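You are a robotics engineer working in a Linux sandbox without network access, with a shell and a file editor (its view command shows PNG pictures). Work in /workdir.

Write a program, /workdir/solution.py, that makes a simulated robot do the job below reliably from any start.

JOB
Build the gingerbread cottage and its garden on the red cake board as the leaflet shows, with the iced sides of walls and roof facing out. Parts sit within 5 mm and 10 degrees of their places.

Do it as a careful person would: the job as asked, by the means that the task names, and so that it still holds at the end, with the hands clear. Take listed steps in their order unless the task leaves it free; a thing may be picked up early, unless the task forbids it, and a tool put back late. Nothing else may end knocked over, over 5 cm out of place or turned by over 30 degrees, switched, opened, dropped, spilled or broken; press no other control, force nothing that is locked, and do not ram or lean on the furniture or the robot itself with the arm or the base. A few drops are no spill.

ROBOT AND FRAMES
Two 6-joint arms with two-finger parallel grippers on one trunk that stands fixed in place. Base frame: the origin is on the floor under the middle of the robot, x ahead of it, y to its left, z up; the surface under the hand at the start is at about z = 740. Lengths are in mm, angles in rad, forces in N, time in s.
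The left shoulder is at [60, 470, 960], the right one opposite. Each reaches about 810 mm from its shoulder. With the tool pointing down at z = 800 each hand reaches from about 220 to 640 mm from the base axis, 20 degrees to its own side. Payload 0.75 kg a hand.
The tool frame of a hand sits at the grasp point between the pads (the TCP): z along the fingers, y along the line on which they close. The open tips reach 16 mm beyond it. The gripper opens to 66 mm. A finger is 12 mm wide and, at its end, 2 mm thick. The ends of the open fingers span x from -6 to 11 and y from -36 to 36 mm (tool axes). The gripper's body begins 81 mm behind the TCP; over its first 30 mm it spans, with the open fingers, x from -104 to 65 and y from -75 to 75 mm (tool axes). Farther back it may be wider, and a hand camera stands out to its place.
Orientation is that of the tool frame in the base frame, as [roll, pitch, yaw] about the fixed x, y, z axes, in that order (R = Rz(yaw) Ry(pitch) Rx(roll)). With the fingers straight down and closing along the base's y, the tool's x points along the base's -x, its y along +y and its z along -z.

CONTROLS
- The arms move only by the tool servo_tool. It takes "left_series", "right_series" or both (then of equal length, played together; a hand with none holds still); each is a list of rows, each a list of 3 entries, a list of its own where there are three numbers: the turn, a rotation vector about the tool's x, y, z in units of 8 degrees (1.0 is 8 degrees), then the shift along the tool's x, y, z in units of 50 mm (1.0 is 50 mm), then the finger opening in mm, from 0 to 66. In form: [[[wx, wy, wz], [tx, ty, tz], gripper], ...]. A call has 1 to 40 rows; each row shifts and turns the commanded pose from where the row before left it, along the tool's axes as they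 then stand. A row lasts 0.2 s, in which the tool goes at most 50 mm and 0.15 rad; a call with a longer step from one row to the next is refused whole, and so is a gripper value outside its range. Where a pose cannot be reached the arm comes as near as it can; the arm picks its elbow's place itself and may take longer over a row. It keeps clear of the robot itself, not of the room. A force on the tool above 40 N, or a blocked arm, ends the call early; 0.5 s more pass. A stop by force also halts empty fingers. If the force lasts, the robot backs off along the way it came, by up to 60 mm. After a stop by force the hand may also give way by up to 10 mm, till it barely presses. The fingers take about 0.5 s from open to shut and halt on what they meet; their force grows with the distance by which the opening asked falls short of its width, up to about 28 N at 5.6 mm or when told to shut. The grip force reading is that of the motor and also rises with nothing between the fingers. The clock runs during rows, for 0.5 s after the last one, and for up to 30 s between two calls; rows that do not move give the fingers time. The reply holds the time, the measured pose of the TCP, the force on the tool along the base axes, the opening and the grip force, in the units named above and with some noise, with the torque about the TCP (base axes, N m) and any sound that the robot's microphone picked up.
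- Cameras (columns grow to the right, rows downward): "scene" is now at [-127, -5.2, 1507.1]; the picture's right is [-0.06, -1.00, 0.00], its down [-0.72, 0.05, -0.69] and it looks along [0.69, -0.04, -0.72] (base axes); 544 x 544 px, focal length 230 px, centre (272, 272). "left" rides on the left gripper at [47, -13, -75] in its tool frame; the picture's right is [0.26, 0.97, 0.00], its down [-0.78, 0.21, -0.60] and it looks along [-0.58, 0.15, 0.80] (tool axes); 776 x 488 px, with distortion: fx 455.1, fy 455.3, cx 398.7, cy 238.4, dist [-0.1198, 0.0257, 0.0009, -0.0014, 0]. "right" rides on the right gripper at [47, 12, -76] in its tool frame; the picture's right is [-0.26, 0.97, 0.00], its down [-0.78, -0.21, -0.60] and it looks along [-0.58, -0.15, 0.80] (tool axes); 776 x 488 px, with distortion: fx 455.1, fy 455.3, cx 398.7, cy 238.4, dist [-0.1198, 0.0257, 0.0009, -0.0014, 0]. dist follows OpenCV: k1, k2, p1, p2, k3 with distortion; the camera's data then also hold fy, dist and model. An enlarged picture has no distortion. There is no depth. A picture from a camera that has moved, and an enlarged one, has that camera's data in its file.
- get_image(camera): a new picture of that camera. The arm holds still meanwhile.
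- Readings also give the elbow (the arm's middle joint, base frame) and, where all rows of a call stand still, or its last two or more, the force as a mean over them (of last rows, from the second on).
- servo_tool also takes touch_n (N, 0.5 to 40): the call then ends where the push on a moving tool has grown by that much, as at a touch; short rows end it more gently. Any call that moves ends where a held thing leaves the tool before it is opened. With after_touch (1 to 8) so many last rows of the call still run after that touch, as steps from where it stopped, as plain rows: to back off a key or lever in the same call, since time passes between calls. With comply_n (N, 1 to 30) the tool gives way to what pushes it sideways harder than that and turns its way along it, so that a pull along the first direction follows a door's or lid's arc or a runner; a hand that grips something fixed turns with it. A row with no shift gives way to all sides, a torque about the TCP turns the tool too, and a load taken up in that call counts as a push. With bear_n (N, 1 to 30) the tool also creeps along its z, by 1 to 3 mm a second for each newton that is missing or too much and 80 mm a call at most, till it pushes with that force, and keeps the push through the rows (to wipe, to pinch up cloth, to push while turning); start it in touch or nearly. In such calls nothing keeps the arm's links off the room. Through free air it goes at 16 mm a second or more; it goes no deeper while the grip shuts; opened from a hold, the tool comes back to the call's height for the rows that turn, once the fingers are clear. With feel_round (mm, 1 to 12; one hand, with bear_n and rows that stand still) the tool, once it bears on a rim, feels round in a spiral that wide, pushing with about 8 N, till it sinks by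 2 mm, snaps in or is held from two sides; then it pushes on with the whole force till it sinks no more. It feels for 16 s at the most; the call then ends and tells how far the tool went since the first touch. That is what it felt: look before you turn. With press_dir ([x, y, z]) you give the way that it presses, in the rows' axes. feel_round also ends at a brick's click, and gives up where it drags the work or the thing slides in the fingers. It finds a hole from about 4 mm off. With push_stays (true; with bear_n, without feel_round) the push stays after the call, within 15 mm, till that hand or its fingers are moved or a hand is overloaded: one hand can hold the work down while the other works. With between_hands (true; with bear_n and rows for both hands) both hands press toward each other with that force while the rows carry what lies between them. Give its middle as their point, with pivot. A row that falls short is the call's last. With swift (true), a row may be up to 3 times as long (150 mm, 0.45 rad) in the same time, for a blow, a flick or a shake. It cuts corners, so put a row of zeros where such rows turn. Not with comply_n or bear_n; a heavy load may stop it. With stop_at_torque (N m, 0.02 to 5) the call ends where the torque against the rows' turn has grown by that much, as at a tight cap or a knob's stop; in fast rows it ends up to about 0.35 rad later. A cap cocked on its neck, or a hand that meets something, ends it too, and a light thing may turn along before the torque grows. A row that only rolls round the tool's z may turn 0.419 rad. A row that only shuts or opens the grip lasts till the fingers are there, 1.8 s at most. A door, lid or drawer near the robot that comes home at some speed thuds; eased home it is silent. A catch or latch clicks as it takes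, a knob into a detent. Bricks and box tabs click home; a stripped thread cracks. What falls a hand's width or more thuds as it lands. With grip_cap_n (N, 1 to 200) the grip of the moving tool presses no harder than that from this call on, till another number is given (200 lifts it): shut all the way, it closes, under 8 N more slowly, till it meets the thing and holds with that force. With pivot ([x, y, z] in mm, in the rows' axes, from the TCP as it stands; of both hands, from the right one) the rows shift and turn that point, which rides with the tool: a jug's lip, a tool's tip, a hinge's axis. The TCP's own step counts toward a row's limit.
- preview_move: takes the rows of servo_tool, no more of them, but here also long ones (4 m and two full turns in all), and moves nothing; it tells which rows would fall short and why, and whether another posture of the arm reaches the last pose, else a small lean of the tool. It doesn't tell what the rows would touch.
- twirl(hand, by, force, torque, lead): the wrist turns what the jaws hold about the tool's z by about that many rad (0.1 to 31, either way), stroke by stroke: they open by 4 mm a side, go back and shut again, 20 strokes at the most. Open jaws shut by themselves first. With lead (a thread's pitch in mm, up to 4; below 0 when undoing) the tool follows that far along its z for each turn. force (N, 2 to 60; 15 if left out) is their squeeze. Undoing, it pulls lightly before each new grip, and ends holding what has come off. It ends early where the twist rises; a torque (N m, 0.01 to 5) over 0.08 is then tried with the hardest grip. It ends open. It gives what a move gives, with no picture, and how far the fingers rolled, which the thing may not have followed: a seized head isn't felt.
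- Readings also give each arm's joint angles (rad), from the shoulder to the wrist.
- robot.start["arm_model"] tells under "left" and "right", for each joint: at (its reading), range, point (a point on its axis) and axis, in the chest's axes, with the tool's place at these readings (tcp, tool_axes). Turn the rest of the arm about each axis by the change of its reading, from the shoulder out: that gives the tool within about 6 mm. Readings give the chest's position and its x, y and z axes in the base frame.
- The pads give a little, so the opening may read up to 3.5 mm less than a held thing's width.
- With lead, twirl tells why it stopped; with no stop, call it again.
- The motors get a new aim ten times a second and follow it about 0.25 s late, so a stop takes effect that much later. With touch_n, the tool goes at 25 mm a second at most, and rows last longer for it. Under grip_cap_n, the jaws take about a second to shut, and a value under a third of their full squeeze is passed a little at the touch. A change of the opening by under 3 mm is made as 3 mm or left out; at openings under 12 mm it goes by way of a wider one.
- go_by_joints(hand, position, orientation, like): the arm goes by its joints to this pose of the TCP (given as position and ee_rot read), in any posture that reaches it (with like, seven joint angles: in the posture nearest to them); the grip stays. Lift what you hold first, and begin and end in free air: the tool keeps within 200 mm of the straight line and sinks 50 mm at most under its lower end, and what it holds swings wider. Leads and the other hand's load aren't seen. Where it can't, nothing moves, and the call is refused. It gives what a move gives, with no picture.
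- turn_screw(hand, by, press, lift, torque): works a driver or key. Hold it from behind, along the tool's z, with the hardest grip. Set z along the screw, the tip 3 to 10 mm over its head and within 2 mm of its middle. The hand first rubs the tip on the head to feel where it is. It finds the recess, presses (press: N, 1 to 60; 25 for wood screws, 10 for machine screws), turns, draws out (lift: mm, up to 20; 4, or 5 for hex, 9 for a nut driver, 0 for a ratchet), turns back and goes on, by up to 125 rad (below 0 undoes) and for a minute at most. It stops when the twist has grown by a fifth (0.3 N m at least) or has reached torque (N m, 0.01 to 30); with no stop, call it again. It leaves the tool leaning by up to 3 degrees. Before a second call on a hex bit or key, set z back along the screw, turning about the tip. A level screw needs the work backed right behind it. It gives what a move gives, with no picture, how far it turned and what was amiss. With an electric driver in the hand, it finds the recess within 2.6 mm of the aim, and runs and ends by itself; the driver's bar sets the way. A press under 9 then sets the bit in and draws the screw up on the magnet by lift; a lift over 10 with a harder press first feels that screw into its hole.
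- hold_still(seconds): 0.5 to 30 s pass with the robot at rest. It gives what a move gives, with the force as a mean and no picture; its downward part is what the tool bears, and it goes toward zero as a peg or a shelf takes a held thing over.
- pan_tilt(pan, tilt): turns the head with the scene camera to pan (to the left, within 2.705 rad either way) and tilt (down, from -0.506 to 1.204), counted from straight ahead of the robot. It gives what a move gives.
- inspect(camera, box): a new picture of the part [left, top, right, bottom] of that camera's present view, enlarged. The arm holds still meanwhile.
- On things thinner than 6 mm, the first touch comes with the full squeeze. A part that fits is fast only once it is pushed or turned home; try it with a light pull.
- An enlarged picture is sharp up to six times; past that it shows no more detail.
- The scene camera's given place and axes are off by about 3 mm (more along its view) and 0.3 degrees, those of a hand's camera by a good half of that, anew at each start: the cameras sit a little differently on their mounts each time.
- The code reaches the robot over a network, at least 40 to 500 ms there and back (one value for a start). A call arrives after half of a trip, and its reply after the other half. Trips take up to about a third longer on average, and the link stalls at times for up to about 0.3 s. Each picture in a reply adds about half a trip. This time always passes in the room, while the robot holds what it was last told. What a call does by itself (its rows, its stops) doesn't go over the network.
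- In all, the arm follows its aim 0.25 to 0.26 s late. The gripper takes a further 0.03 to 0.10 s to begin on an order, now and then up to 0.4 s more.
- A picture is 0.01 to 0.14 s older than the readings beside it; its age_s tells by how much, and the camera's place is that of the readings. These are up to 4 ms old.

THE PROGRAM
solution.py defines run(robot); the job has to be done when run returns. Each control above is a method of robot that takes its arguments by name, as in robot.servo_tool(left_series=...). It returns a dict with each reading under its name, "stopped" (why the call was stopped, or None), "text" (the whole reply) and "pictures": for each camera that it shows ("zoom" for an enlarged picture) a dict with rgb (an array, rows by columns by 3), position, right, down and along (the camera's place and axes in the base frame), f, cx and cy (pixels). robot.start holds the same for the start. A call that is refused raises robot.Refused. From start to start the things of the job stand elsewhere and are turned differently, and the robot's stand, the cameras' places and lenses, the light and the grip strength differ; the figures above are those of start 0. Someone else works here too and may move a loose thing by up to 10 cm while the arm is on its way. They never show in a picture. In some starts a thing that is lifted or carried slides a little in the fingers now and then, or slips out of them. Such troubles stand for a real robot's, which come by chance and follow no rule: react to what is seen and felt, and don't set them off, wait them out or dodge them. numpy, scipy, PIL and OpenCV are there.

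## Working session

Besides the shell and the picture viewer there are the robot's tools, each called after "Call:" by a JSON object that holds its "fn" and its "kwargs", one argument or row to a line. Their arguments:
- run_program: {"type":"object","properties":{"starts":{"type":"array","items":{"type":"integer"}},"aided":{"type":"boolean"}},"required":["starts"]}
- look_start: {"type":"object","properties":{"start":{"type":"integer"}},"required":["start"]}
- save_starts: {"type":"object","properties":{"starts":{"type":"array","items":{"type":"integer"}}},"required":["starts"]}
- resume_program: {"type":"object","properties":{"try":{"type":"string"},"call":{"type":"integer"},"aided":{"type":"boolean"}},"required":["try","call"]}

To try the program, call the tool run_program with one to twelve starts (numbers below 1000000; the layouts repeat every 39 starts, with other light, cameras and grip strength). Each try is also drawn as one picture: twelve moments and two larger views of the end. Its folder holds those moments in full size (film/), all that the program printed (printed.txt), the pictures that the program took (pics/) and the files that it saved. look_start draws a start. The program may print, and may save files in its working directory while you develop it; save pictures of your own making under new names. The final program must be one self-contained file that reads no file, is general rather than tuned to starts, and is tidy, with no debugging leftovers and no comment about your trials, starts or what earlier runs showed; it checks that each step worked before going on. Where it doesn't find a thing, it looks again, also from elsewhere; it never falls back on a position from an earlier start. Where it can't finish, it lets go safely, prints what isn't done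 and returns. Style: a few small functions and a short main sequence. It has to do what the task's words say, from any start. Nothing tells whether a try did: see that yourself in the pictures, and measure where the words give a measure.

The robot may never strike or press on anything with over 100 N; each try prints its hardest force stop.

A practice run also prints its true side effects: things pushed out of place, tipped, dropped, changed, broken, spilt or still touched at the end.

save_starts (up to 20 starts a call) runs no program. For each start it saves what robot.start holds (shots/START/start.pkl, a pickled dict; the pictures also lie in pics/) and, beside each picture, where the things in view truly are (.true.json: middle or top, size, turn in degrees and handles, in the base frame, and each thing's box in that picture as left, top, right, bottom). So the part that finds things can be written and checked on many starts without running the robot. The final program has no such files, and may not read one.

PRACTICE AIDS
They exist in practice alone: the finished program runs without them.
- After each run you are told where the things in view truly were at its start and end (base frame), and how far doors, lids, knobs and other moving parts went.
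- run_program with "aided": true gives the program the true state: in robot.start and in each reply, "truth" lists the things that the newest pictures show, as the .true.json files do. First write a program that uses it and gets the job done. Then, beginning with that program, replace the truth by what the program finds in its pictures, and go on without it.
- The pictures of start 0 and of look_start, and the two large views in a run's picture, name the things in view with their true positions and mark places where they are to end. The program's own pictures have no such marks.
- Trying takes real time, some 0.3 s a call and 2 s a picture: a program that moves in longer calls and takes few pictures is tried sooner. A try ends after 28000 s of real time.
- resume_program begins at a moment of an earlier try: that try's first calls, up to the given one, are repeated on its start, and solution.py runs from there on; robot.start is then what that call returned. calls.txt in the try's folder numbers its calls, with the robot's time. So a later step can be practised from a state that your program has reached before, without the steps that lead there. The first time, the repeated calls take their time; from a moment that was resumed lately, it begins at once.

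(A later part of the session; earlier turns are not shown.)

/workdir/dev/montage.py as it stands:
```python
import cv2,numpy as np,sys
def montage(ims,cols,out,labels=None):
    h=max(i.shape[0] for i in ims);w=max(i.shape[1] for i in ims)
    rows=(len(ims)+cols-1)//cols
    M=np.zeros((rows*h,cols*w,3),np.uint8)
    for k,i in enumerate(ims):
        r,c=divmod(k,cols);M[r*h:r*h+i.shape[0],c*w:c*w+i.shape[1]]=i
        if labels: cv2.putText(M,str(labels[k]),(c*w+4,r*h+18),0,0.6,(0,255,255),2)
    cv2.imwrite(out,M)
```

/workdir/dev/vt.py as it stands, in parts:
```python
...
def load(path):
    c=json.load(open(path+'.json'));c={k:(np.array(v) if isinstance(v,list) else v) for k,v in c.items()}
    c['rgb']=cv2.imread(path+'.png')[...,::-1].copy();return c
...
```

```bash
cd /workdir && cat dev/ba.py dev/vt.py dev/base.py dev/k2.py dev/e5.py dev/mont.py; cat dev/params.json; ls runs shots/0 shots/0/pics
```

```text
import sys;sys.path.insert(0,'/workdir/dev')
from lib import *
import lib
np.set_printoptions(precision=2,suppress=True,linewidth=200)
use(globals(),'abcd')
def shapes():
    n={};use(n,'ab');S=n['Shape'];f=n['finger_shape']()
    d=dict(board=n['board_shape'](),rack=n['rack_shape'](),tray=n['tray_shape'](),wall=n['wall_shape'](),roof=n['roof_shape'](),dg=n['gable_shape'](1),wg=n['gable_shape'](0),door=n['door_shape'](),chim=n['chimney_shape'](),tree=n['tree_shape'](),fence=n['fence_shape'](),lolli=n['lollipop_shape'](),gum=n['gumdrop_shape'](PURPLE),gumy=n['gumdrop_shape'](YELLOW),
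      f0=S(f),f1=S([([l[::-1]*(1,-1,1) for l in L],c) for L,c in f]))
    return d,n['RACK_SLOTS']+[n['RACK_DOOR'],n['RACK_CHIMNEY']]+n['TRAY_TREES']+n['TRAY_FENCES']
SH,PL=shapes()
KINDS=['wall','wall','roof','roof','dg','wg','door','chim','tree','tree','tree','fence','fence']
def start_of(s):
    return pickle.load(open(f'/workdir/shots/{s}/start.pkl','rb'))
def world(s,parts=True):
    st=start_of(s);tr=json.load(open(f'/workdir/shots/{s}/pics/000_scene.true.json'))['things']
    w=min((t for t in tr if 'wall' in t['name']),key=lambda t:t['centre'][0]);t=[t for t in tr if 'tree' in t['name']];t=sorted(t,key=lambda t:t['centre'][1])[1]
    rack=Body('rack',SH['rack'],local=shift(*w['centre'][:2],752)@turn(Z,w['yaw'])@inv(PL[0]));tray=Body('tray',SH['tray'],local=shift(*t['centre'][:2],752)@turn(Z,t['yaw'])@inv(PL[9]))
    board=Body('board',SH['board'],local=shift(*{28:(435,15),12:(435,15),24:(485,-35)}[s],752))
    P=[Body(k,SH[k],rack if i<8 else tray,PL[i]) for i,k in enumerate(KINDS)]
    for i,b in enumerate(P): b.slot=i
    cam=Body('cam',local=camera_pose(st['pictures']['scene']));H={h:Hand(h,st) for h in('left','right')}
    for h in H.values(): h.fingers[0].name='f0';h.fingers[1].name='f1'
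    return cam,board,rack,tray,P,H
FLAT=[3,3,.01,.01,.01,1];CAM=[3,3,6,.3,.3,.3];ARM=[1.2,1.2,1.2,2,2,2];MOUNT=[2,2,2,.2,.2,.2]
def groups():
    G=[]
    for s in(28,12,24):
        T=tagged(f'/workdir/runs/009_start{s}')
        cam,board,rack,tray,P,H=world(s)
        V=[View(cam,load(e['path'])) for e in T if e['tag'] in('board','rack','tray')]
        if s==28: V+=[View(cam,load(f'/workdir/runs/006_start28/pics/0{k}_zoom')) for k in(55,56,57,58,60)]
        G.append([f'survey{s}',V,[board,rack,tray]+P,{board:[5,5,.01,.01,.01,2],rack:FLAT,tray:FLAT,cam:CAM}]);Fit(*G[-1][1:]);c0=cam.local;print(s,board.local[:3,3],rotation_vector(board.local)*57.3)
        b0=board.local
        for i,e in enumerate(T):
            cam,board,rack,tray,P,H=world(s);cam.local=c0;board.local=b0
            for h in H.values(): h.read(e['r'])
            h=H['right' if e['r']['left_position'][1]>400 else 'left']
            if e['tag']=='fingers' and s!=12: G.append([f'fing{s}_{i}',[View(cam,load(e['path'])),View(h.camera,load(T[i+1]['path']))],h.pieces()+[board,rack,tray]+P,{h:ARM,h.camera:MOUNT}])
            if e['tag'][:4] in('show','back'):
                k=e['tag'][4:];b=Body(k,SH[k],None);t=[u for u in e['truth'] if u['centre'][2]>850][0]
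                b.local=shift(*t['centre'])@turn(Y,t['tilt'])@turn(Z,t['yaw'])@shift(z=-t['size'][2]/2)
                G.append([f'{k}{s}_{i}',[View(cam,load(e['path']))],h.pieces()+[b],{b:[2,2,2,2,2,2],h:ARM}])
            if e['tag']=='sweep' and i%40==0: G.append([f'sweep{s}_{i}',[View(h.camera,load(e['path']))],h.pieces()+[board],{h:ARM,h.camera:MOUNT}])
            if e['tag'][:3]=='pre': G.append([f'pre{s}_{i}',[View(h.camera,load(e['path']))],h.pieces()+[tray]+P[8:],{h:ARM,h.camera:MOUNT}])
        if s==28: c28=c0
    T=tagged('/workdir/runs/006_start28');held=dict(zip(['068','082','096','109','124','138','151','165','168'],['wall','wall','roof','roof','dg','wg','door','chim','chim']))
    for i,e in enumerate(T):
        cam,board,rack,tray,P,H=world(28);cam.local=c28;k=os.path.basename(e['path'])[:3]
        for h in H.values(): h.read(e['r'])
        h=H['right']
        if int(k)<53 and i%2==0: G.append([f'hand{k}',[View(h.camera,load(e['path'])),View(h.camera,load(T[i+1]['path']))],h.pieces()+[board,tray]+P[8:],{h:ARM,h.camera:MOUNT,tray:FLAT}])
        if k in held:
            h=H['left'];b=Body(held[k],SH[held[k]]);t=[u for u in e['truth'] if u['centre'][2]>880][0]
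            b.local=shift(*t['centre'])@turn(Y,t['tilt'])@turn(Z,t['yaw'])@shift(z=-t['size'][2]/2)
            G.append([f'held{k}',[View(cam,load(e['path']))],h.pieces()+[b],{b:[2,2,2,2,2,2],h:ARM}])
        if k in('201','203'): G.append([f'rack{k}',[View(cam,load(e['path']))],[rack],{rack:[8,8,.01,.01,.01,2]}])
        if k in('118','160'):
            h=H['left'];G.append([f'pick{k}',[View(h.camera,load(e['path']))],h.pieces()+[rack]+(P[4:] if k=='118' else P[7:8]),{h:ARM,h.camera:MOUNT}])
        if k in('180','193'):
            g=Body('gum',SH['gum'],None,shift(463,-165,752));G.append([f'gum{k}',[View(cam,load(e['path']))],[tray,g]+P[8:],{tray:FLAT,g:[3,3,.01,.01,.01,.01]}])
    return G
def setshapes(G,S,PL):
    for g in G:
        for b in g[2]:
            if b.name in S: b.shape=S[b.name]
            if hasattr(b,'slot'): b.local=PL[b.slot]
def step(G,reach,scale=2):
    S,PL=shapes();setshapes(G,S,PL);names=list(lib.DEFAULTS);var={}
    for n in names:
        old=p(n,lib.DEFAULTS[n]);lib.PARAMS[n]=old+.4;S2,P2=shapes();lib.PARAMS[n]=old
        ch={k:S2[k] for k in S if S2[k].edges.shape!=S[k].edges.shape or abs(S2[k].edges-S[k].edges).max()>1e-6}
        var[n]=(ch,P2)
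    A=np.zeros((len(names),)*2);bb=np.zeros(len(names));tot=[]
    for name,V,B,free in G:
        f=Fit(V,B,free,rough=(),fine=((2,5),(2,3)))
        O=[Outline(v,B,scale,most=1500) for v in V];cols=np.zeros((sum(len(o.spots) for o in O),len(names)));base=[o.profiles(o.drawn,3) for o in O]
        for j,n in enumerate(names):
            ch,P2=var[n]
            if not any(b.name in ch for b in B): continue
            setshapes([[0,0,B]],ch,P2);c=[]
            for o,b0 in zip(O,base):
                keys,colours,_=o.view.render(B,scale//2);d=tones(cv2.resize(colours[keys&0xFFFF],tuple(o.view.size//scale),interpolation=cv2.INTER_AREA))
                w=np.hanning(8)[1:-1,None]**2;sec=np.gradient(o.profiles(o.drawn,4),axis=1)[:,1:-1]
                c.append(-((o.profiles(d,3)-b0)*sec*w).sum((1,2))/((sec*sec*w).sum((1,2))+1e-5)/.4*.85)
            cols[:,j]=np.concatenate(c);setshapes([[0,0,B]],S,PL)
        rates=np.concatenate([np.einsum('nkd,nd->nk',o.flow(free),o.normals) for o in O]);cur=np.concatenate([o.likeness(reach) for o in O]);sh=np.arange(-reach,reach+1);rows=np.arange(len(cur))
        pk=(cur-.15*(sh/(reach/2))**2)[:,1:-1].argmax(1)+1;a,m,c=(cur[rows,pk+d] for d in(-1,0,1));found=sh[pk]+((c-a)/(2*(2*m-a-c).clip(.02))).clip(-1,1)
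        w=(m-.4).clip(0)/(1+(found/(reach/3))**2);Hp=rates.T*w@rates+np.eye(rates.shape[1])*.3;X_=cols.T*w@rates;K=X_@inv(Hp)
        A+=cols.T*w@cols-K@X_.T;bb+=cols.T@(w*found)-K@(rates.T@(w*found));tot.append((name,round(float((f.matches>.55).mean()),2)))
    cur=np.array([p(n,lib.DEFAULTS[n]) for n in names]);d0=np.array([lib.DEFAULTS[n] for n in names])
    d=np.linalg.solve(A+np.eye(len(names))*4,bb+(d0-cur)*.7).clip(-2,2)
    for n,v in zip(names,cur+d): lib.PARAMS[n]=round(float(v),2)
    json.dump(lib.PARAMS,open(lib.PF,'w'));print('mean',np.mean([t[1] for t in tot]),'step',np.abs(d).mean(),flush=True)
    return tot,dict(zip(names,np.sqrt(np.diag(inv(A+np.eye(len(names))*.1)))))
if __name__=='__main__':
    G=groups()
    for g in G: Fit(*g[1:]);Fit(*g[1:])
    for r in eval(sys.argv[1]): tot,sd=step(G,r)
    print(tot);print(' '.join(f"{n}={v}({lib.DEFAULTS[n]}|{sd[n]:.1f})" for n,v in lib.PARAMS.items() if n in sd))
    setshapes(G,*shapes());os.makedirs('/workdir/tmp/ov',exist_ok=True)
    for name,V,B,free in G:
        Fit(V,B,free,rough=())
        for i,v in enumerate(V): cv2.imwrite(f'/workdir/tmp/ov/{name}_{i}.png',overlay(v,B,2))
import numpy as np,cv2,json,glob,pickle,sys
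sys.path.insert(0,'/workdir/dev')
from montage import montage
np.set_printoptions(precision=2,suppress=True,linewidth=200)
def load(path):
    c=json.load(open(path+'.json'));c={k:(np.array(v) if isinstance(v,list) else v) for k,v in c.items()}
    c['rgb']=cv2.imread(path+'.png')[...,::-1].copy();return c
def proj(c,P):
    d=np.asarray(P,float)-c['position'];z=d@c['along']
    return np.stack([c['cx']+c['f']*(d@c['right'])/z,c['cy']+c['f']*(d@c['down'])/z],-1)
def back(c,uv,z):
    uv=np.asarray(uv,float);d=c['along']+((uv[...,:1]-c['cx'])*c['right']+(uv[...,1:]-c['cy'])*c['down'])/c['f']
    return c['position']+d*((z-c['position'][2])/d[...,2:])
def rect(c,o,ex,ey,w,h,s):
    U,V=np.meshgrid((np.arange(int(w*s))+.5)/s-w/2,h/2-(np.arange(int(h*s))+.5)/s)
    uv=proj(c,np.array(o)+U[...,None]*np.array(ex)+V[...,None]*np.array(ey)).astype(np.float32)-.5
    return cv2.remap(c['rgb'],uv[...,0],uv[...,1],cv2.INTER_CUBIC)[...,::-1].copy()
def grid(im,w,h,s,step=10):
    im=im.copy()
    for u in np.arange(-(w//2//step)*step,w/2,step):
        x=int((u+w/2)*s);cv2.line(im,(x,0),(x,8),(0,255,255),1);cv2.putText(im,str(int(u)),(x-8,20),0,.3,(0,255,255),1)
        for v in np.arange(-(h//2//step)*step,h/2,step): cv2.circle(im,(x,int((h/2-v)*s)),1,(255,255,0),-1)
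    for v in np.arange(-(h//2//step)*step,h/2,step):
        y=int((h/2-v)*s);cv2.putText(im,str(int(v)),(2,y+3),0,.3,(0,255,255),1)
    return im
def tagged(run):
    L=pickle.load(open(run+'/log.pkl','rb'));files=sorted(f[:-4] for f in glob.glob(run+'/pics/*.png') if '/000_' not in f);out=[];last=None;k=0
    for e in L:
        if 'left_position' in e['r']: last=e
        if e['r']['pictures']: out.append(dict(path=files[k],tag=e['tag'],r=last['r'],cmd=e['cmd'],truth=e['r'].get('truth'),move=last['tag']));k+=1
    return out
import numpy as np, cv2, pickle, time
from scipy.spatial.transform import Rotation as Rot
np.set_printoptions(precision=2,suppress=True,linewidth=200)
def rot(v): return Rot.from_rotvec(np.asarray(v,float)).as_matrix()
def T(R=np.eye(3),p=(0,0,0)):
    M=np.eye(4);M[:3,:3]=R;M[:3,3]=p;return M
def Rx(d): return rot([np.radians(d),0,0])
def Ry(d): return rot([0,np.radians(d),0])
def Rz(d): return rot([0,0,np.radians(d)])
DOWN=np.diag([-1.,1,-1])
def pose(r,h): return T(Rot.from_euler('xyz',r[h+'_ee_rot']).as_matrix(),r[h+'_position'])
def diff(A,B): return np.r_[B[:3,3]-A[:3,3],np.degrees(Rot.from_matrix(B[:3,:3]@A[:3,:3].T).as_rotvec())]
def rows_to(A,B,g,step=35,ang=0.12):
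    rv=Rot.from_matrix(A[:3,:3].T@B[:3,:3]).as_rotvec();d=B[:3,3]-A[:3,3]
    n=int(max(1,np.ceil(np.linalg.norm(d)/step),np.ceil(np.linalg.norm(rv)/ang)))
    rows=[];R=A[:3,:3]
    for i in range(n):
        rows.append([(rv/n/np.radians(8)).tolist(),(R.T@d/n/50).tolist(),float(g)]);R=R@rot(rv/n)
    return rows
LOG=[]
class Bot:
    def __init__(s,robot):
        s.r=robot;s.last=robot.start;s.cmd={h:pose(s.last,h) for h in('left','right')};s.g={h:s.last[h+'_opening'] for h in('left','right')}
    def call(s,name,tag='',**k):
        t=time.time();r=getattr(s.r,name)(**k)
        e={a:b for a,b in r.items() if a!='pictures'};e['pictures']={c:{a:b for a,b in p.items() if a!='rgb'} for c,p in r['pictures'].items()}
        LOG.append(dict(name=name,tag=tag,r=e,wall=time.time()-t,cmd={h:m.copy() for h,m in s.cmd.items()}))
        if 'left_position' in r: s.last=r
        return r
    def go(s,h,B,g=None,step=35,hold=0,tag='',**k):
        if g is not None: s.g[h]=g
        rows=rows_to(s.cmd[h],B,s.g[h],step)+[[[0,0,0],[0,0,0],float(s.g[h])]]*hold
        s.cmd[h]=B.copy()
        for i in range(0,len(rows),40): r=s.call('servo_tool',tag,**{h+'_series':rows[i:i+40]},**k)
        print(tag,h,'t',r['t'],'meas-cmd',diff(B,pose(r,h)),'F',r[h+'_ft_force'],'open',r[h+'_opening'],r['stopped'])
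        return r
    def shift(s,h,d,**k):
        B=s.cmd[h].copy();B[:3,3]+=d;return s.go(h,B,**k)
    def pic(s,c,box=None,tag=''):
        r=s.call('get_image',tag,camera=c) if box is None else s.call('inspect',tag,camera=c,box=[float(b) for b in box])
        return r['pictures'][c if box is None else 'zoom']
    def zoom(s,P,half,tag=''):
        c=s.scene;d=np.array(P)-c['position'];z=d@c['along'];u=c['cx']+c['f']*(d@c['right'])/z;v=c['cy']+c['f']*(d@c['down'])/z;w=half*c['f']/z
        return s.pic('scene',[u-w,v-w,u+w,v+w],tag)
def save(): pickle.dump(LOG,open('log.pkl','wb'))
import numpy as np
from scipy.spatial.transform import Rotation as Rot
UPPER=np.array([59.55,300.]);FORE=300.;HAND=199.8
def turn(axis,a):
    a=np.asarray(a,float);c,s=np.cos(a),np.sin(a);R=np.zeros(a.shape+(3,3));i,j=(axis+1)%3,(axis+2)%3
    R[...,axis,axis]=1;R[...,i,i]=R[...,j,j]=c;R[...,i,j]=-s;R[...,j,i]=s;return R
def sign(h): s=-1 if h=='left' else 1;return np.array([s,1,1,s,1,s])
def fk(h,q):
    q=np.asarray(q)*sign(h);sh=np.array([60,470 if h=='left' else -470,960.])
    R1=turn(2,q[0])@turn(1,q[1]);e=sh+R1@[UPPER[0],0,UPPER[1]];R2=R1@turn(1,q[2]);w=e+R2[:,2]*FORE
    R=R2@turn(2,q[3])@turn(1,q[4])@turn(2,q[5]);M=np.eye(4);M[:3,:3]=R;M[:3,3]=w+R[:,2]*HAND;return M,e,w,sh
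def ik(h,M):
    sh=np.array([60,470 if h=='left' else -470,960.]);w=M[:3,3]-M[:3,2]*HAND-sh;L=np.hypot(*UPPER);d=np.linalg.norm(w);o=np.arctan2(*UPPER)
    q1=np.arctan2(w[1],w[0]);b=np.arccos(np.clip((d*d-L*L-FORE**2)/(2*L*FORE),-1,1));q3=b+o
    q2=np.arctan2(np.hypot(w[0],w[1]),w[2])-np.arctan2(FORE*np.sin(b),L+FORE*np.cos(b))-o
    R=(turn(2,q1)@turn(1,q2+q3)).T@M[:3,:3]
    return np.array([q1,q2,q3,np.arctan2(R[1,2],R[0,2]),np.arccos(R[2,2]),np.arctan2(R[2,1],-R[2,0])])*sign(h)
import os,socket
def jgo(b,h,q,g=None,hold=0,tag='',step=35,**k):
    if g is not None:b.g[h]=g
    q0=ik(h,b.cmd[h]);n=int(max(1,np.ceil(np.abs(q-q0).max()/.1),np.ceil(np.linalg.norm(fk(h,q)[0][:3,3]-b.cmd[h][:3,3])/step)))
    rows=[]
    for i in range(n):
        B=fk(h,q0+(q-q0)*(i+1)/n)[0];rows+=rows_to(b.cmd[h],B,b.g[h],48,.145);b.cmd[h]=B
    rows+=[[[0,0,0],[0,0,0],float(b.g[h])]]*hold
    for i in range(0,len(rows),40):
        r=b.call('servo_tool',tag,**{h+'_series':rows[i:i+40]},**k)
        if r['stopped'] or 'reach' in r['text'] or 'body' in r['text']: print(tag,r['text'][:300]);b.cmd[h]=pose(r,h)
    return r
def run(robot):
    print(os.cpu_count(),socket.gethostname(),os.getcwd())
    t=time.time();a=np.random.rand(1000,1000)
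    for i in range(20): np.sort(a,axis=1);np.exp(a)
    print('bench',time.time()-t)
    b=Bot(robot);b.scene=robot.start['pictures']['scene']
    def go(h,M,**k): return jgo(b,h,ik(h,M),**k)
    go('left',T(DOWN,[300,480,1000]));go('right',T(DOWN,[300,-480,1000]))
    tr=b.call('get_image',camera='scene')['truth']
    w=min((t for t in tr if 'wall' in t['name']),key=lambda t:t['centre'][0])['centre']
    bx,by=w[0]+146,w[1]-266
    b.zoom([bx,by,760],190,'board');b.zoom([w[0]+130,w[1]+20,780],200,'rack');b.zoom([bx,by-290,760],190,'tray')
    h='right'
    for k,(name,z) in enumerate((('fence',786),('tree',812))):
        t=max((t for t in tr if name in t['name']),key=lambda t:t['centre'][1]*(1 if k==0 else -1));x,y=t['centre'][:2]
        R=Rz(t['yaw'])@DOWN
        if np.linalg.norm(np.array([x-60,y+470,150]))>595: continue
        go(h,T(R,[x,y,900]),g=30);b.go(h,T(R,[x,y,z]),step=20);b.pic(h,[0,0,776,488],'pre'+name)
        b.go(h,b.cmd[h],g=0,grip_cap_n=14);b.go(h,T(R,[x,y,900]),step=20)
        S=Ry(35)@Rz(-90)@DOWN;P=np.array([330,-150,960.])
        go(h,T(S,P));b.zoom(P+S[:,2]*25,55,'show'+name)
        if k==1:
            go(h,T(Ry(35)@Rz(90)@DOWN,P));b.zoom(P+S[:,2]*25,55,'back'+name);go(h,T(S,P))
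        R=Rz(-90)@DOWN
        go(h,T(R,[bx-100 if k==0 else bx+25,by-100,900]));b.go(h,T(R,[bx-100 if k==0 else bx+25,by-100,z+25]));b.pic(h,[0,0,776,488],'over'+name);b.zoom(b.cmd[h][:3,3]-[0,0,20],80,'over'+name)
        b.shift(h,[0,0,80]);go(h,T(R,[x,-640-60*k,900]));b.go(h,T(R,[x,-640-60*k,z-6]));b.go(h,b.cmd[h],g=30);b.shift(h,[0,0,100])
    for h,s in(('right',-1),('left',1)):
        P=np.array([330,150*s,920.])
        for yaw,g in((0,30),(90,30),(-90,30),(170*s,66),(45,0)):
            S=Ry(35)@Rz(yaw)@DOWN;q=ik(h,T(S,P))
            if abs(q[5])>3 or q[4]>2.15: print('skip',h,yaw,q);continue
            jgo(b,h,q,g=g);b.zoom(P-S[:,2]*75,135,'grip');b.zoom(P-S[:,2]*35,65,'fingers');b.pic(h,[0,0,776,488],'own')
        if h=='right': go('right',T(DOWN,[300,-480,1000]))
    h='left';go(h,T(DOWN,[bx-10,by+60,950]),g=20)
    q=ik(h,T(DOWN,[bx-10,by+60,850]));jgo(b,h,q)
    for j in range(6):
        for d in (30,22,14,6,-2,-10,-30,-22,-14,-6,2,10):
            qq=q.copy();qq[j]+=d/1000*(1 if j<3 else 1.5);jgo(b,h,qq,tag='j%d'%j);b.pic(h,[0,0,776,488],'sweep')
    save()
import sys,cv2;sys.path.insert(0,'/workdir/dev')
from montage import montage
cols,sc=int(sys.argv[1]),float(sys.argv[2]);fs=sys.argv[3:]
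ims=[cv2.resize(cv2.imread(f),None,fx=sc,fy=sc,interpolation=cv2.INTER_AREA) for f in fs]
montage(ims,cols,'/workdir/tmp/a.png',[f.split('/')[-1][:-4] for f in fs])
{"bar_w": 5.4, "bar_b": 2.05, "eave": 55.52, "house": 45.84, "doorx": -23.52, "doory": -18.97, "tx0": 85.96, "ty": 107.96, "tx1": 15.76, "ly": 95.21, "lx": -46.33, "fy": 97.09, "fx": -102.68, "rx0": -61.58, "rx1": -103.62, "ry": 30.07, "slots_y": -18.94, "ttx": 69.62, "tcy": 49.95, "tcy2": -30.2, "tcx": -0.23, "trx": -124.6, "try": 24.93, "try0": 0.21, "fi6": 4.73, "fi7": 19.07, "fz1": -51.16, "fx1": -26.93, "fx2": 26.91, "fi4": 4.63, "fi5": 22.13, "fz2": -43.43, "fx3": -24.71, "fx4": 28.19, "fz3": -32.39, "fx5": -21.08, "fx6": 20.01, "fi2": 4.23, "fi3": 19.53, "fz4": 18.09, "fx7": -1.9, "fx8": 7.83, "fi0": -0.52, "fi1": 0.7, "rail_l": 73.23, "play": 1.07, "rail_h": 8.9, "bar_d": 2.51, "stop_l": 12.74, "stop_s": 131.48, "stop_h": 8.97, "bl": 248.9, "bw": 279.42, "door_h": 11.23, "lap": 5.84, "trw": 8.97, "tree_h": 11.96, "fence_h": 11.33, "c0": 9.61, "c1": 7.89, "c2": 3.45, "c_h": 16.28, "r0": 13.93, "r1": 12.88, "r2": 9.77, "r3": 10.0, "r_h": 5.35, "hw": 6.1, "hb": 2.07, "h0": 12.33, "h1": 20.02, "h2": 12.85, "rox": 0.63, "rl": 318.8, "rw": 227.3, "h3": 12.82, "h4": 5.24, "toy0": -0.33, "tl": 297.99, "tw": 229.13, "h5": 12.54, "h6": 12.44, "tc0": 7.97, "tc1": 6.7, "tc_h": 16.32, "tr_0": 12.94, "tr_1": 9.49, "tr_h": 4.19, "wslot": 31.97, "slot_w": 3.66, "wwx": 18.87, "wwz": 34.62, "wwh": 10.97, "ice_w": 1.12, "ice_h": 0.62, "notchx": 7.85, "notchz": 86.07, "holew": 4.54, "hole0": 37.93, "hole1": 57.44, "scz": 14.12, "scd": 16.2, "scr": 7.98, "tab0": 51.39, "tab1": 35.95, "tabh": 10.1, "dw3": 43.73, "dw1": 8.51, "dw2": 39.82, "dw0": 29.81, "gslot": 33.92, "rwz": 78.72, "rwr": 11.03, "archr": 16.99, "archz": 31.29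, "gwz": 34.52, "gwh": 14.06, "do0": 30.25, "do1": 8.76, "do2": 37.92, "doz": 28.17, "dor": 6.2, "chx": 15.1, "chy": 12.32, "chz": 11.06, "chtop": 33.92, "tox": 3.43, "toy": 6.0, "toz": -1.13, "tr0": 16.56, "tr1": 10.48, "tr2": 36.79, "tr3": 17.64, "tr4": 5.69, "tr5": 54.83, "tr6": 10.57, "ga0": 21.78, "ga1": 40.98, "ga3": 6.17, "ga2": 58.44, "fe0": 27.95, "fe1": 21.78, "fe2": 14.42, "fe3": 31.91, "ballz": 52.5, "ballr": 10.4, "stick": 2.5, "gd0": 8.87, "gd1": 8.82, "gd2": 8.62, "gd3": 6.74, "gd4": 3.0, "bar_r": 1.5, "roy": 3.57}runs:
003_start0
004_start28
005_start28
006_start28
007_start12
007_start20
007_start21
007_start27
007_start38
007_start9
008_start12
008_start13
008_start24
008_start28
009_start12
009_start24
009_start28

shots/0:
pics
start.pkl

shots/0/pics:
000_left.json
000_left.png
000_left.true.json
000_right.json
000_right.png
000_right.true.json
000_scene.json
000_scene.png
000_scene.true.json
```

View /workdir/start0/pics/000_scene.png

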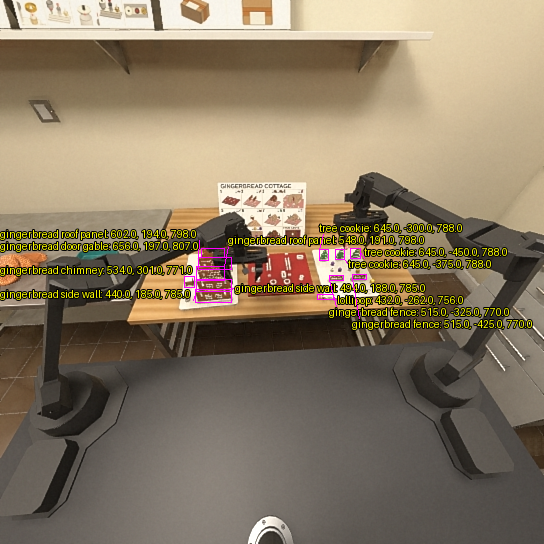

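```bash
cd /workdir && ls runs/009_start28/pics | head -20; ls runs/003_start0/pics | head -30; python dev/mont.py 3 0.75 runs/009_start28/pics/00[2-4]_zoom.png; python - <<'E'
import cv2
print(cv2.imread('/workdir/tmp/a.png').shape)
E
cat shots/0/pics/000_scene.true.json | head -c 1500
```

```text
000_left.json
000_left.png
000_right.json
000_right.png
000_scene.json
000_scene.png
004_scene.json
004_scene.png
005_zoom.json
005_zoom.png
006_zoom.json
006_zoom.png
007_zoom.json
007_zoom.png
011_zoom.json
011_zoom.png
016_zoom.json
016_zoom.png
020_zoom.json
020_zoom.png
000_left.json
000_left.png
000_right.json
000_right.png
000_scene.json
000_scene.png
004_scene.json
004_scene.png
005_zoom.json
005_zoom.png
006_zoom.json
006_zoom.png
007_zoom.json
007_zoom.png
008_zoom.json
008_zoom.png
009_zoom.json
009_zoom.png
010_zoom.json
010_zoom.png
011_zoom.json
011_zoom.png
012_zoom.json
012_zoom.png
(1674, 1736, 3)
{"time_s": 0.0, "things": [{"name": "gingerbread side wall", "centre": [440.0, 185.0, 785.0], "size": [130.0, 6.0, 66.0], "yaw": -87.0, "tilt": 0, "foot_top_z": [752.0, 818.0], "box": [195, 289, 231, 302]}, {"name": "gingerbread side wall", "centre": [494.0, 188.0, 785.0], "size": [130.0, 6.0, 66.0], "yaw": -87.0, "tilt": 0, "foot_top_z": [752.0, 818.0], "box": [196, 279, 231, 291]}, {"name": "gingerbread door gable", "centre": [656.0, 197.0, 807.0], "size": [130.0, 6.0, 111.0], "yaw": -87.0, "tilt": 0, "foot_top_z": [752.0, 863.0], "box": [201, 248, 224, 257]}, {"name": "gingerbread window gable", "centre": [710.0, 201.0, 807.0], "size": [130.0, 6.0, 111.0], "yaw": -87.0, "tilt": 0, "foot_top_z": [752.0, 863.0]}, {"name": "gingerbread roof panel", "centre": [548.0, 191.0, 798.0], "size": [130.0, 6.0, 92.0], "yaw": -87.0, "tilt": 0, "foot_top_z": [752.0, 844.0], "box":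 [196, 266, 224, 280]}, {"name": "gingerbread roof panel", "centre": [602.0, 194.0, 798.0], "size": [130.0, 6.0, 92.0], "yaw": -87.0, "tilt": 0, "foot_top_z": [752.0, 844.0], "box": [198, 257, 231, 269]}, {"name": "gingerbread chimney", "centre": [534.0, 301.0, 771.0], "size": [32.0, 26.0, 38.0], "yaw": -87.0, "tilt": 0, "foot_top_z": [752.0, 790.0], "box": [184, 276, 194, 287]}, {"name": "tree cookie", "centre": [645.0, -300.0, 788.0], "size": [46.0, 6.0, 72.0], "yaw": -90.0, "tilt": 0, "foot_top_z": [752.0, 824.0], "box": [319, 249, 328, 260]}, {"name": "tree cookie", "centre": [645.0, -375.0, 788.0], "size": [ WARN:0@0.008] global loadsave.cpp:275 findDecoder imread_('runs/009_start28/pics/00[2-4]_zoom.png'): can't open/read file: check file path/integrity
Traceback (most recent call last):
  File "/workdir/dev/mont.py", line 4, in <module>
    ims=[cv2.resize(cv2.imread(f),None,fx=sc,fy=sc,interpolation=cv2.INTER_AREA) for f in fs]
         ~~~~~~~~~~^^^^^^^^^^^^^^^^^^^^^^^^^^^^^^^^^^^^^^^^^^^^^^^^^^^^^^^^^^^^^
cv2.error: OpenCV(4.12.0) /io/opencv/modules/imgproc/src/resize.cpp:4208: error: (-215:Assertion failed) !ssize.empty() in function 'resize'
```

View /workdir/tmp/a.png

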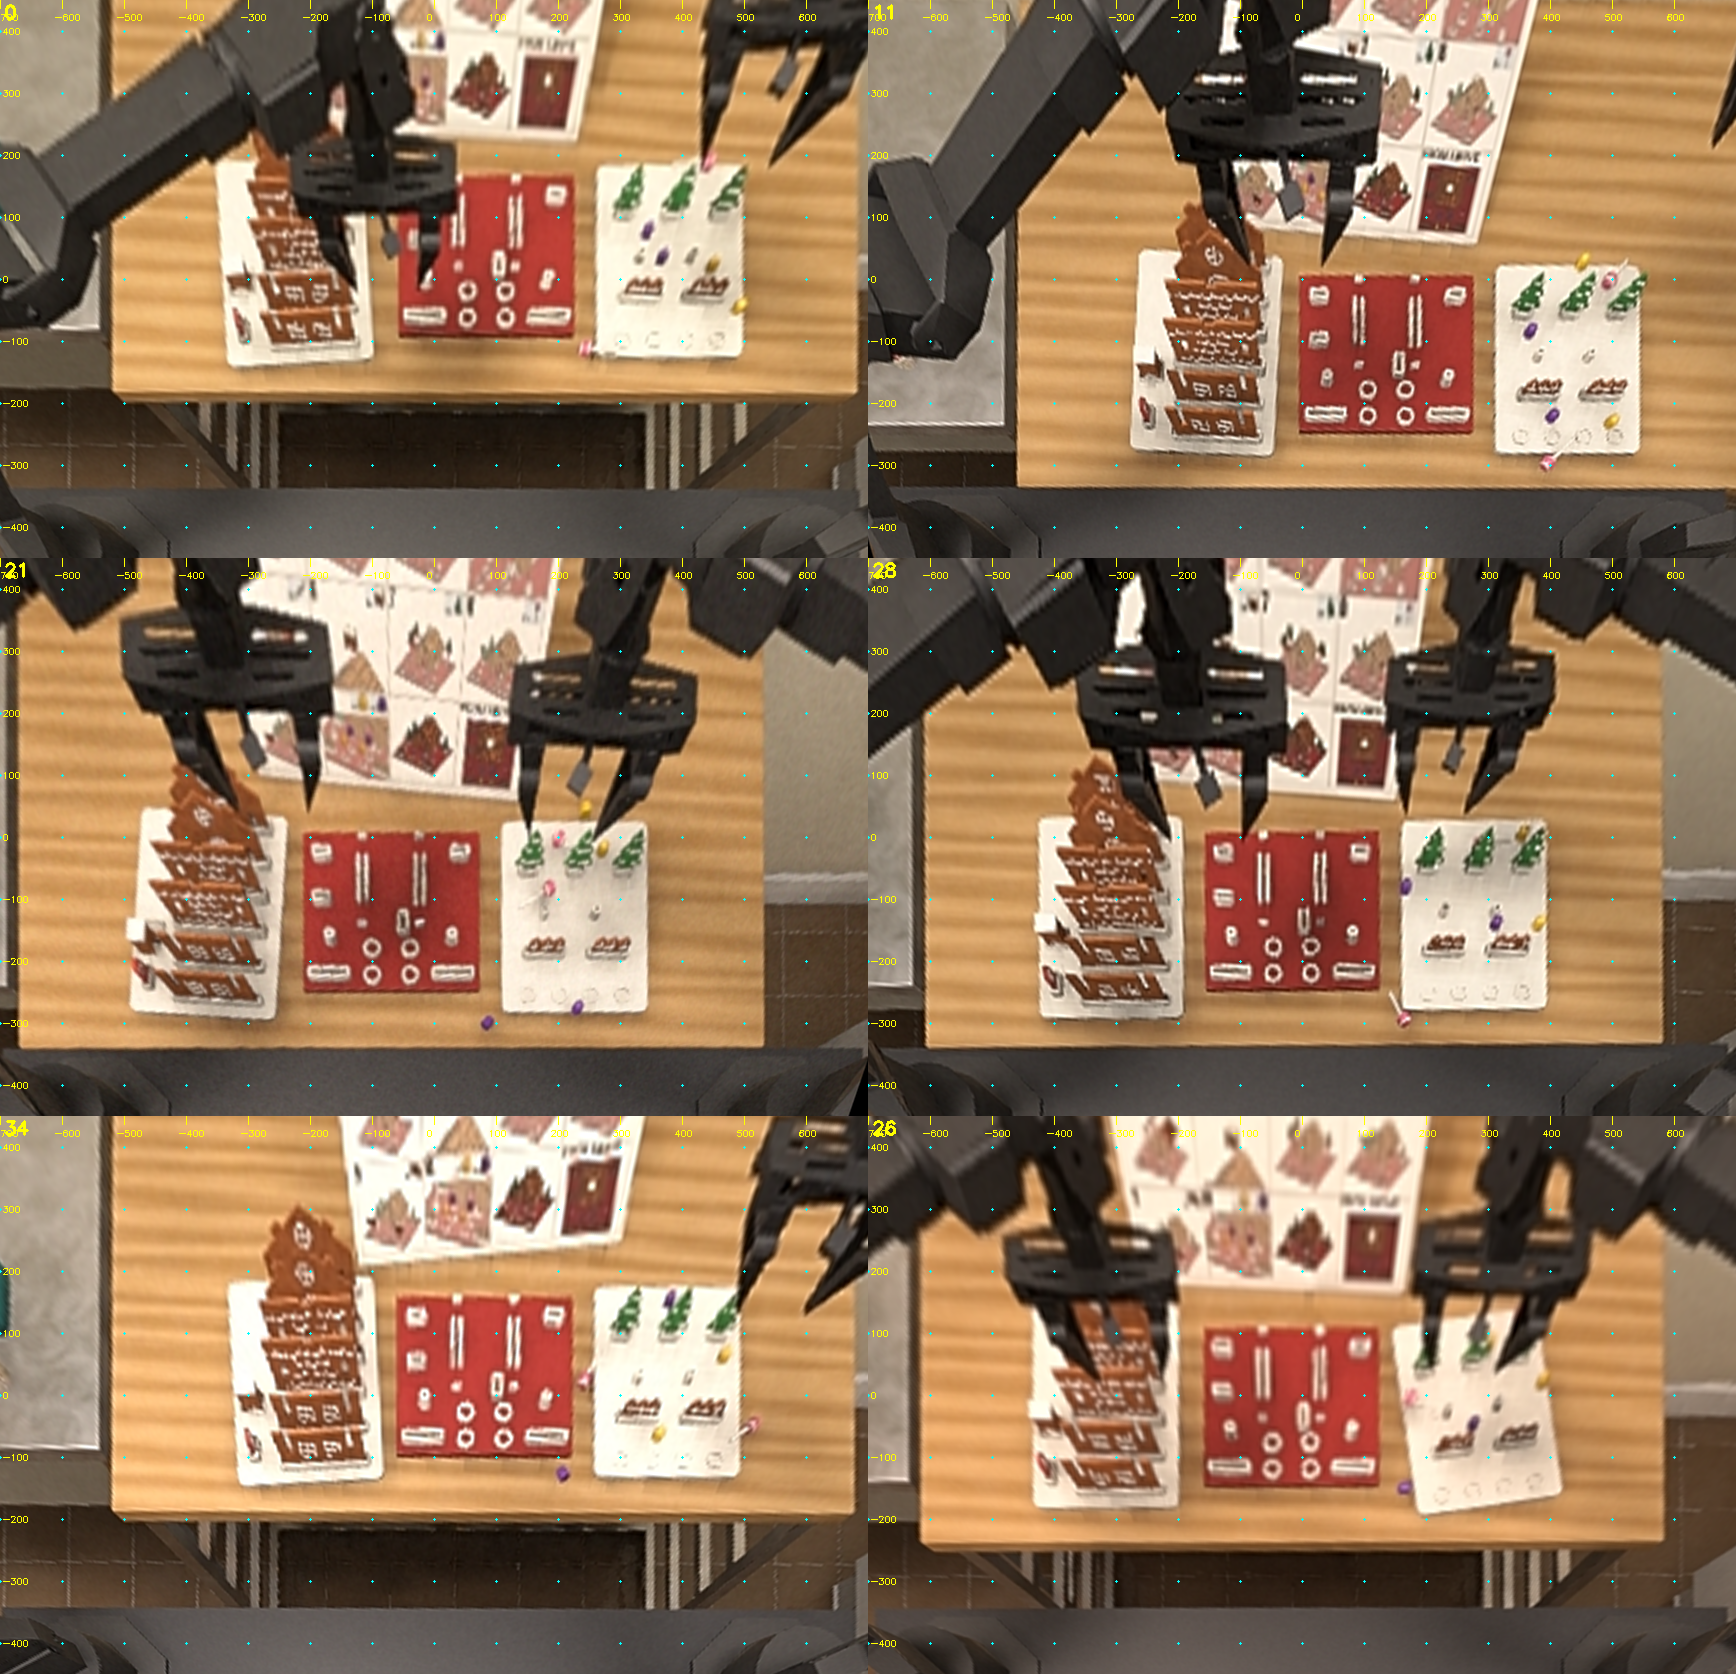

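```bash
cd /workdir && python dev/mont.py 3 0.6 runs/009_start28/pics/00[5-7]_zoom.png runs/009_start28/pics/011_zoom.png runs/003_start0/pics/00[8-9]_zoom.png; python - <<'E'
import cv2
print(cv2.imread('/workdir/runs/009_start28/pics/005_zoom.png').shape,cv2.imread('/workdir/runs/009_start28/pics/011_zoom.png').shape)
E
python - <<'E'
import json,numpy as np
for s in range(39):
    tr=json.load(open(f'/workdir/shots/{s}/pics/000_scene.true.json'))['things']
    print(s,[(t['name'][:9],[int(c) for c in t['centre']],t['yaw'],t['tilt']) for t in tr if 'lolli' in t['name'] or 'gum' in t['name']])
E
```

```text
(544, 544, 3) (487, 776, 3)
0 [('lollipop', [432, -262, 756], 172.0, 104), ('lollipop', [720, -409, 759], -3.0, 81), ('gumdrop', [614, -336, 762], 156.0, 0), ('gumdrop', [573, -359, 762], -88.0, 0)]
1 [('lollipop', [478, -243, 748], -54.0, 81), ('lollipop', [372, -416, 754], -135.0, 100), ('gumdrop', [561, -299, 762], 107.0, 0)]
2 [('lollipop', [503, -302, 759], 148.0, 81), ('lollipop', [496, -375, 759], 146.0, 81), ('gumdrop', [365, -323, 762], -48.0, 0)]
3 [('lollipop', [458, -283, 759], 60.0, 81), ('lollipop', [334, -370, 757], -125.0, 106), ('gumdrop', [393, -259, 762], 133.0, 0)]
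4 [('lollipop', [379, -327, 759], -23.0, 81), ('lollipop', [604, -455, 759], -90.0, 79), ('gumdrop', [421, -266, 762], -173.0, 0)]
5 [('gumdrop', [473, -382, 762], 105.0, 0), ('gumdrop', [473, -423, 762], -148.0, 0)]
6 [('lollipop', [466, -374, 759], -49.0, 81), ('lollipop', [583, -451, 759], 22.0, 81), ('gumdrop', [448, -320, 762], 2.0, 0)]
7 [('lollipop', [550, -206, 771], 99.0, 0), ('lollipop', [539, -315, 759], 6.0, 81), ('gumdrop', [421, -244, 762], -136.0, 0)]
8 [('lollipop', [565, -232, 759], -179.0, 81), ('lollipop', [413, -303, 760], 70.0, 84), ('gumdrop', [400, -198, 762], -88.0, 0)]
9 [('lollipop', [437, -146, 759], -72.0, 81), ('lollipop', [578, -212, 771], -63.0, 0), ('gumdrop', [389, -121, 762], -86.0, 0)]
10 [('lollipop', [572, -115, 754], -53.0, 99), ('lollipop', [597, -270, 759], -82.0, 81), ('gumdrop', [462, -176, 762], 122.0, 0)]
11 [('lollipop', [272, -409, 754], -109.0, 101), ('lollipop', [555, -497, 759], -126.0, 81), ('gumdrop', [463, -362, 762], 37.0, 0)]
12 [('lollipop', [406, -172, 759], 99.0, 81), ('lollipop', [542, -369, 759], -3.0, 81), ('gumdrop', [435, -244, 762], 103.0, 0)]
13 [('lollipop', [461, -296, 759], 152.0, 81), ('lollipop', [397, -429, 759], -3.0, 81), ('gumdrop', [381, -478, 762], 44.0, 0)]
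14 [('lollipop', [496, -219, 757], 46.0, 73), ('lollipop', [466, -455, 753], 97.0, 96), ('gumdrop', [595, -257, 762], -175.0, 0), ('gumdrop', [520, -421, 762], 37.0, 0)]
15 [('lollipop', [399, -257, 754], -30.0, 67), ('lollipop', [580, -449, 759], 9.0, 81), ('gumdrop', [326, -309, 762], -135.0, 0)]
16 [('lollipop', [419, -360, 759], -56.0, 81), ('lollipop', [395, -536, 759], 90.0, 81), ('gumdrop', [467, -384, 762], -151.0, 0)]
17 [('lollipop', [363, -261, 757], 60.0, 74), ('lollipop', [537, -360, 759], 4.0, 81), ('gumdrop', [393, -339, 762], 148.0, 0)]
18 [('lollipop', [435, -325, 759], 169.0, 81), ('lollipop', [398, -405, 759], 81.0, 81), ('gumdrop', [322, -332, 762], -179.0, 0)]
19 [('lollipop', [326, -257, 759], 67.0, 80), ('lollipop', [323, -417, 759], 65.0, 79), ('gumdrop', [423, -248, 762], 177.0, 0)]
20 [('lollipop', [456, -150, 759], 40.0, 81), ('lollipop', [323, -284, 759], 156.0, 81), ('gumdrop', [413, -113, 762], -45.0, 0)]
21 [('lollipop', [452, -164, 759], 31.0, 81), ('lollipop', [528, -215, 759], 155.0, 81), ('gumdrop', [260, -88, 749], -131.0, 92)]
22 [('lollipop', [354, -263, 757], 172.0, 110), ('lollipop', [409, -483, 759], 1.0, 114), ('gumdrop', [453, -328, 762], 86.0, 0)]
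23 [('lollipop', [551, -281, 759], -71.0, 81), ('lollipop', [470, -477, 759], -93.0, 81), ('gumdrop', [421, -304, 762], 38.0, 0)]
24 [('lollipop', [484, -283, 783], -88.0, 0), ('lollipop', [610, -424, 759], -120.0, 81), ('gumdrop', [394, -245, 762], 5.0, 0)]
25 [('lollipop', [393, -335, 761], -149.0, 85), ('lollipop', [495, -476, 759], -1.0, 81), ('gumdrop', [499, -299, 749], 0.0, 92)]
26 [('lollipop', [527, -189, 759], 154.0, 81), ('lollipop', [659, -361, 758], 169.0, 78), ('gumdrop', [405, -163, 749], 4.0, 92)]
27 [('lollipop', [422, -118, 754], -57.0, 67), ('lollipop', [500, -277, 759], -47.0, 81), ('gumdrop', [461, -134, 762], 145.0, 0)]
28 [('lollipop', [278, -155, 747], 148.0, 81), ('lollipop', [533, -302, 759], -165.0, 81), ('gumdrop', [463, -165, 762], 53.0, 0)]
29 [('lollipop', [437, -284, 760], -27.0, 81), ('lollipop', [549, -397, 759], 3.0, 81), ('gumdrop', [506, -193, 750], -25.0, 153)]
30 [('lollipop', [503, -257, 771], -116.0, 0), ('lollipop', [569, -394, 759], -95.0, 81), ('gumdrop', [433, -268, 762], -27.0, 0)]
31 [('lollipop', [490, -368, 759], -150.0, 81), ('lollipop', [581, -447, 759], -158.0, 81), ('gumdrop', [494, -407, 762], -95.0, 0)]
32 [('lollipop', [484, -192, 759], -13.0, 81), ('lollipop', [541, -294, 759], 91.0, 81), ('gumdrop', [555, -190, 762], -92.0, 0)]
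33 [('lollipop', [518, -301, 759], -163.0, 81), ('lollipop', [412, -477, 759], -89.0, 81), ('gumdrop', [331, -263, 762], -136.0, 0)]
34 [('lollipop', [595, -254, 753], -123.0, 98), ('lollipop', [494, -494, 754], -131.0, 100), ('gumdrop', [431, -209, 749], -64.0, 92), ('gumdrop', [696, -375, 762], 18.0, 0)]
35 [('lollipop', [405, -297, 759], 128.0, 81), ('lollipop', [442, -452, 759], 158.0, 81), ('gumdrop', [334, -274, 762], 148.0, 0)]
36 [('lollipop', [394, -313, 757], -31.0, 74), ('lollipop', [555, -411, 759], 120.0, 81), ('gumdrop', [351, -323, 762], -158.0, 0)]
37 [('lollipop', [333, -294, 758], 154.0, 77), ('lollipop', [435, -438, 759], -45.0, 81), ('gumdrop', [439, -290, 762], -88.0, 0)]
38 [('lollipop', [399, -92, 747], -66.0, 81), ('lollipop', [402, -295, 759], 66.0, 81), ('gumdrop', [382, -159, 762], -69.0, 0)]
```

View /workdir/tmp/a.png

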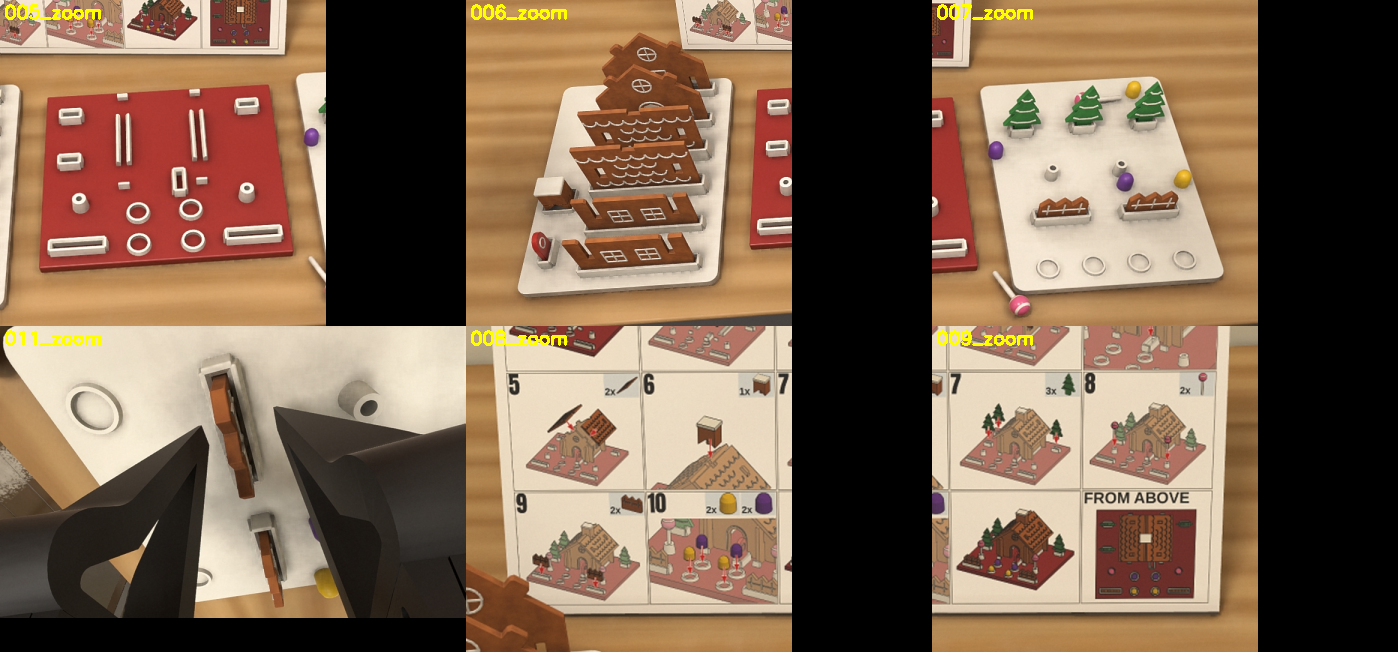

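```bash
cd /workdir && python - <<'E'
import pickle,glob,re,collections
c=collections.Counter();ex={}
for f in glob.glob('runs/*/log.pkl'):
    for e in pickle.load(open(f,'rb')):
        r=e['r']
        for l in r['text'].split('\n'):
            if re.match(r'^(t|left_\w+( angles)?|right_\w+( angles)?|chest \w+|head pan, tilt):',l): continue
            k=re.sub(r'[-\d.]+','#',l)[:90];c[(k,re.sub(r'[-\d.]+','#',str(r['stopped']))[:40])]+=1;ex[k]=l
for (k,s),n in c.most_common(30): print(n,s,'|',ex[k][:330])
L=pickle.load(open('runs/009_start28/log.pkl','rb'));print(L[0]['r']['text']);print(L[0]['r'].keys());print(L[4]['r']['pictures']); print(L[10]['r']['pictures'])
st=pickle.load(open('shots/0/start.pkl','rb'));print({k:(v if k!='rgb' else v.shape) for k,v in st['pictures']['left'].items()})
E
```

```text
649 None | left joints allow a turn about the tool's z of: [3.84, -2.094]
397 None | 0.89 times; it has an f, cx and cy of its own
162 None | right joints allow a turn about the tool's z of: [2.967, -2.967]
92 None | left_mean force: [0.33, -0.48, -0.01]
92 None | right_mean force: [1.47, -0.22, 2.06]
19 None | taken
8 None | heard: thud
3 None | right hand out of reach, approached as far as the arm can: row 2 (row 2: the arm is stretched; short by 17.0 mm and 0.07 rad)
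2 None | left hand out of reach, approached as far as the arm can: row 1 (row 1: the arm is stretched; short by 32.0 mm and 0.0 rad)
2 None | heard: thud, thud
1 stopped in row # (right hand): the held  | right joints allow a turn about the tool's z of: [2.967, -2.967]
1 stopped in row # (right hand): the held  | stopped in row 4 (right hand): the held thing left the tool; the commanded pose is now the measured one
1 None | heard: thud, thud, thud
1 None | right hand out of reach, approached as far as the arm can: row 5 (row 5: the arm would meet the robot's body; short by 8.0 mm and 0.0 rad)
t: 3.1
left_position: [301.4, 477.4, 997.9]
left_ee_rot: [-3.123, -0.007, -3.137]
left_ft_force: [4.1, -0.6, 0.7]
left_ft_torque: [0.01, 0.02, 0.09]
left_opening: 65.9
left_grip_force: 0.0
left_joint angles: [-0.047, -0.36, 0.0, 2.145, 0.019, 1.365, -0.047]
left_elbow: [10.0, 468.0, 1261.9]
right_position: [385.3, -158.7, 982.0]
right_ee_rot: [-3.127, -0.016, -3.138]
right_ft_force: [0.3, -0.2, 0.6]
right_ft_torque: [-0.04, 0.05, 0.03]
right_opening: 65.9
right_grip_force: 0.1
right_joint angles: [0.763, 0.344, 0.0, 1.363, 0.0, 1.456, 0.759]
right_elbow: [174.0, -361.0, 1222.2]
left joints allow a turn about the tool's z of: [2.967, -2.967]
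chest position: [-0.1, 0.1, 960.1]
chest axes: [[1.0, 0.0, 0.0], [0.0, 1.0, 0.0], [0.0, 0.0, 1.0]]
head pan, tilt: [-0.07, 1.014]
dict_keys(['stopped', 'text', 't', 'left_position', 'left_ee_rot', 'left_ft_force', 'left_ft_torque', 'left_opening', 'left_grip_force', 'left_joint angles', 'left_elbow', 'right_position', 'right_ee_rot', 'right_ft_force', 'right_ft_torque', 'right_opening', 'right_grip_force', 'right_joint angles', 'right_elbow', "left joints allow a turn about the tool's z of", 'chest position', 'chest axes', 'head pan, tilt', 'truth', 'pictures'])
{'zoom': {'position': array([-138.3,   -4.8, 1491.9]), 'right': array([-0.0706, -0.9975,  0.    ]), 'down': array([-0.8464,  0.0599, -0.5291]), 'along': array([ 0.5278, -0.0374, -0.8485]), 'f': 1206.6, 'cx': 738.9, 'cy': 377.4, 'age_s': 0.042}}
{}
{'position': array([ 302.5,   37.6, 1055.9]), 'right': array([-0.2508,  0.9678,  0.0238]), 'down': array([0.7844, 0.1887, 0.5909]), 'along': array([ 0.5674,  0.1669, -0.8064]), 'f': 455.1, 'cx': 398.7, 'cy': 238.4, 'fy': 455.3, 'dist': array([-0.1198,  0.0257,  0.0009, -0.0014,  0.    ]), 'model': 'radial', 'age_s': 0.033, 'rgb': (488, 776, 3)}
```

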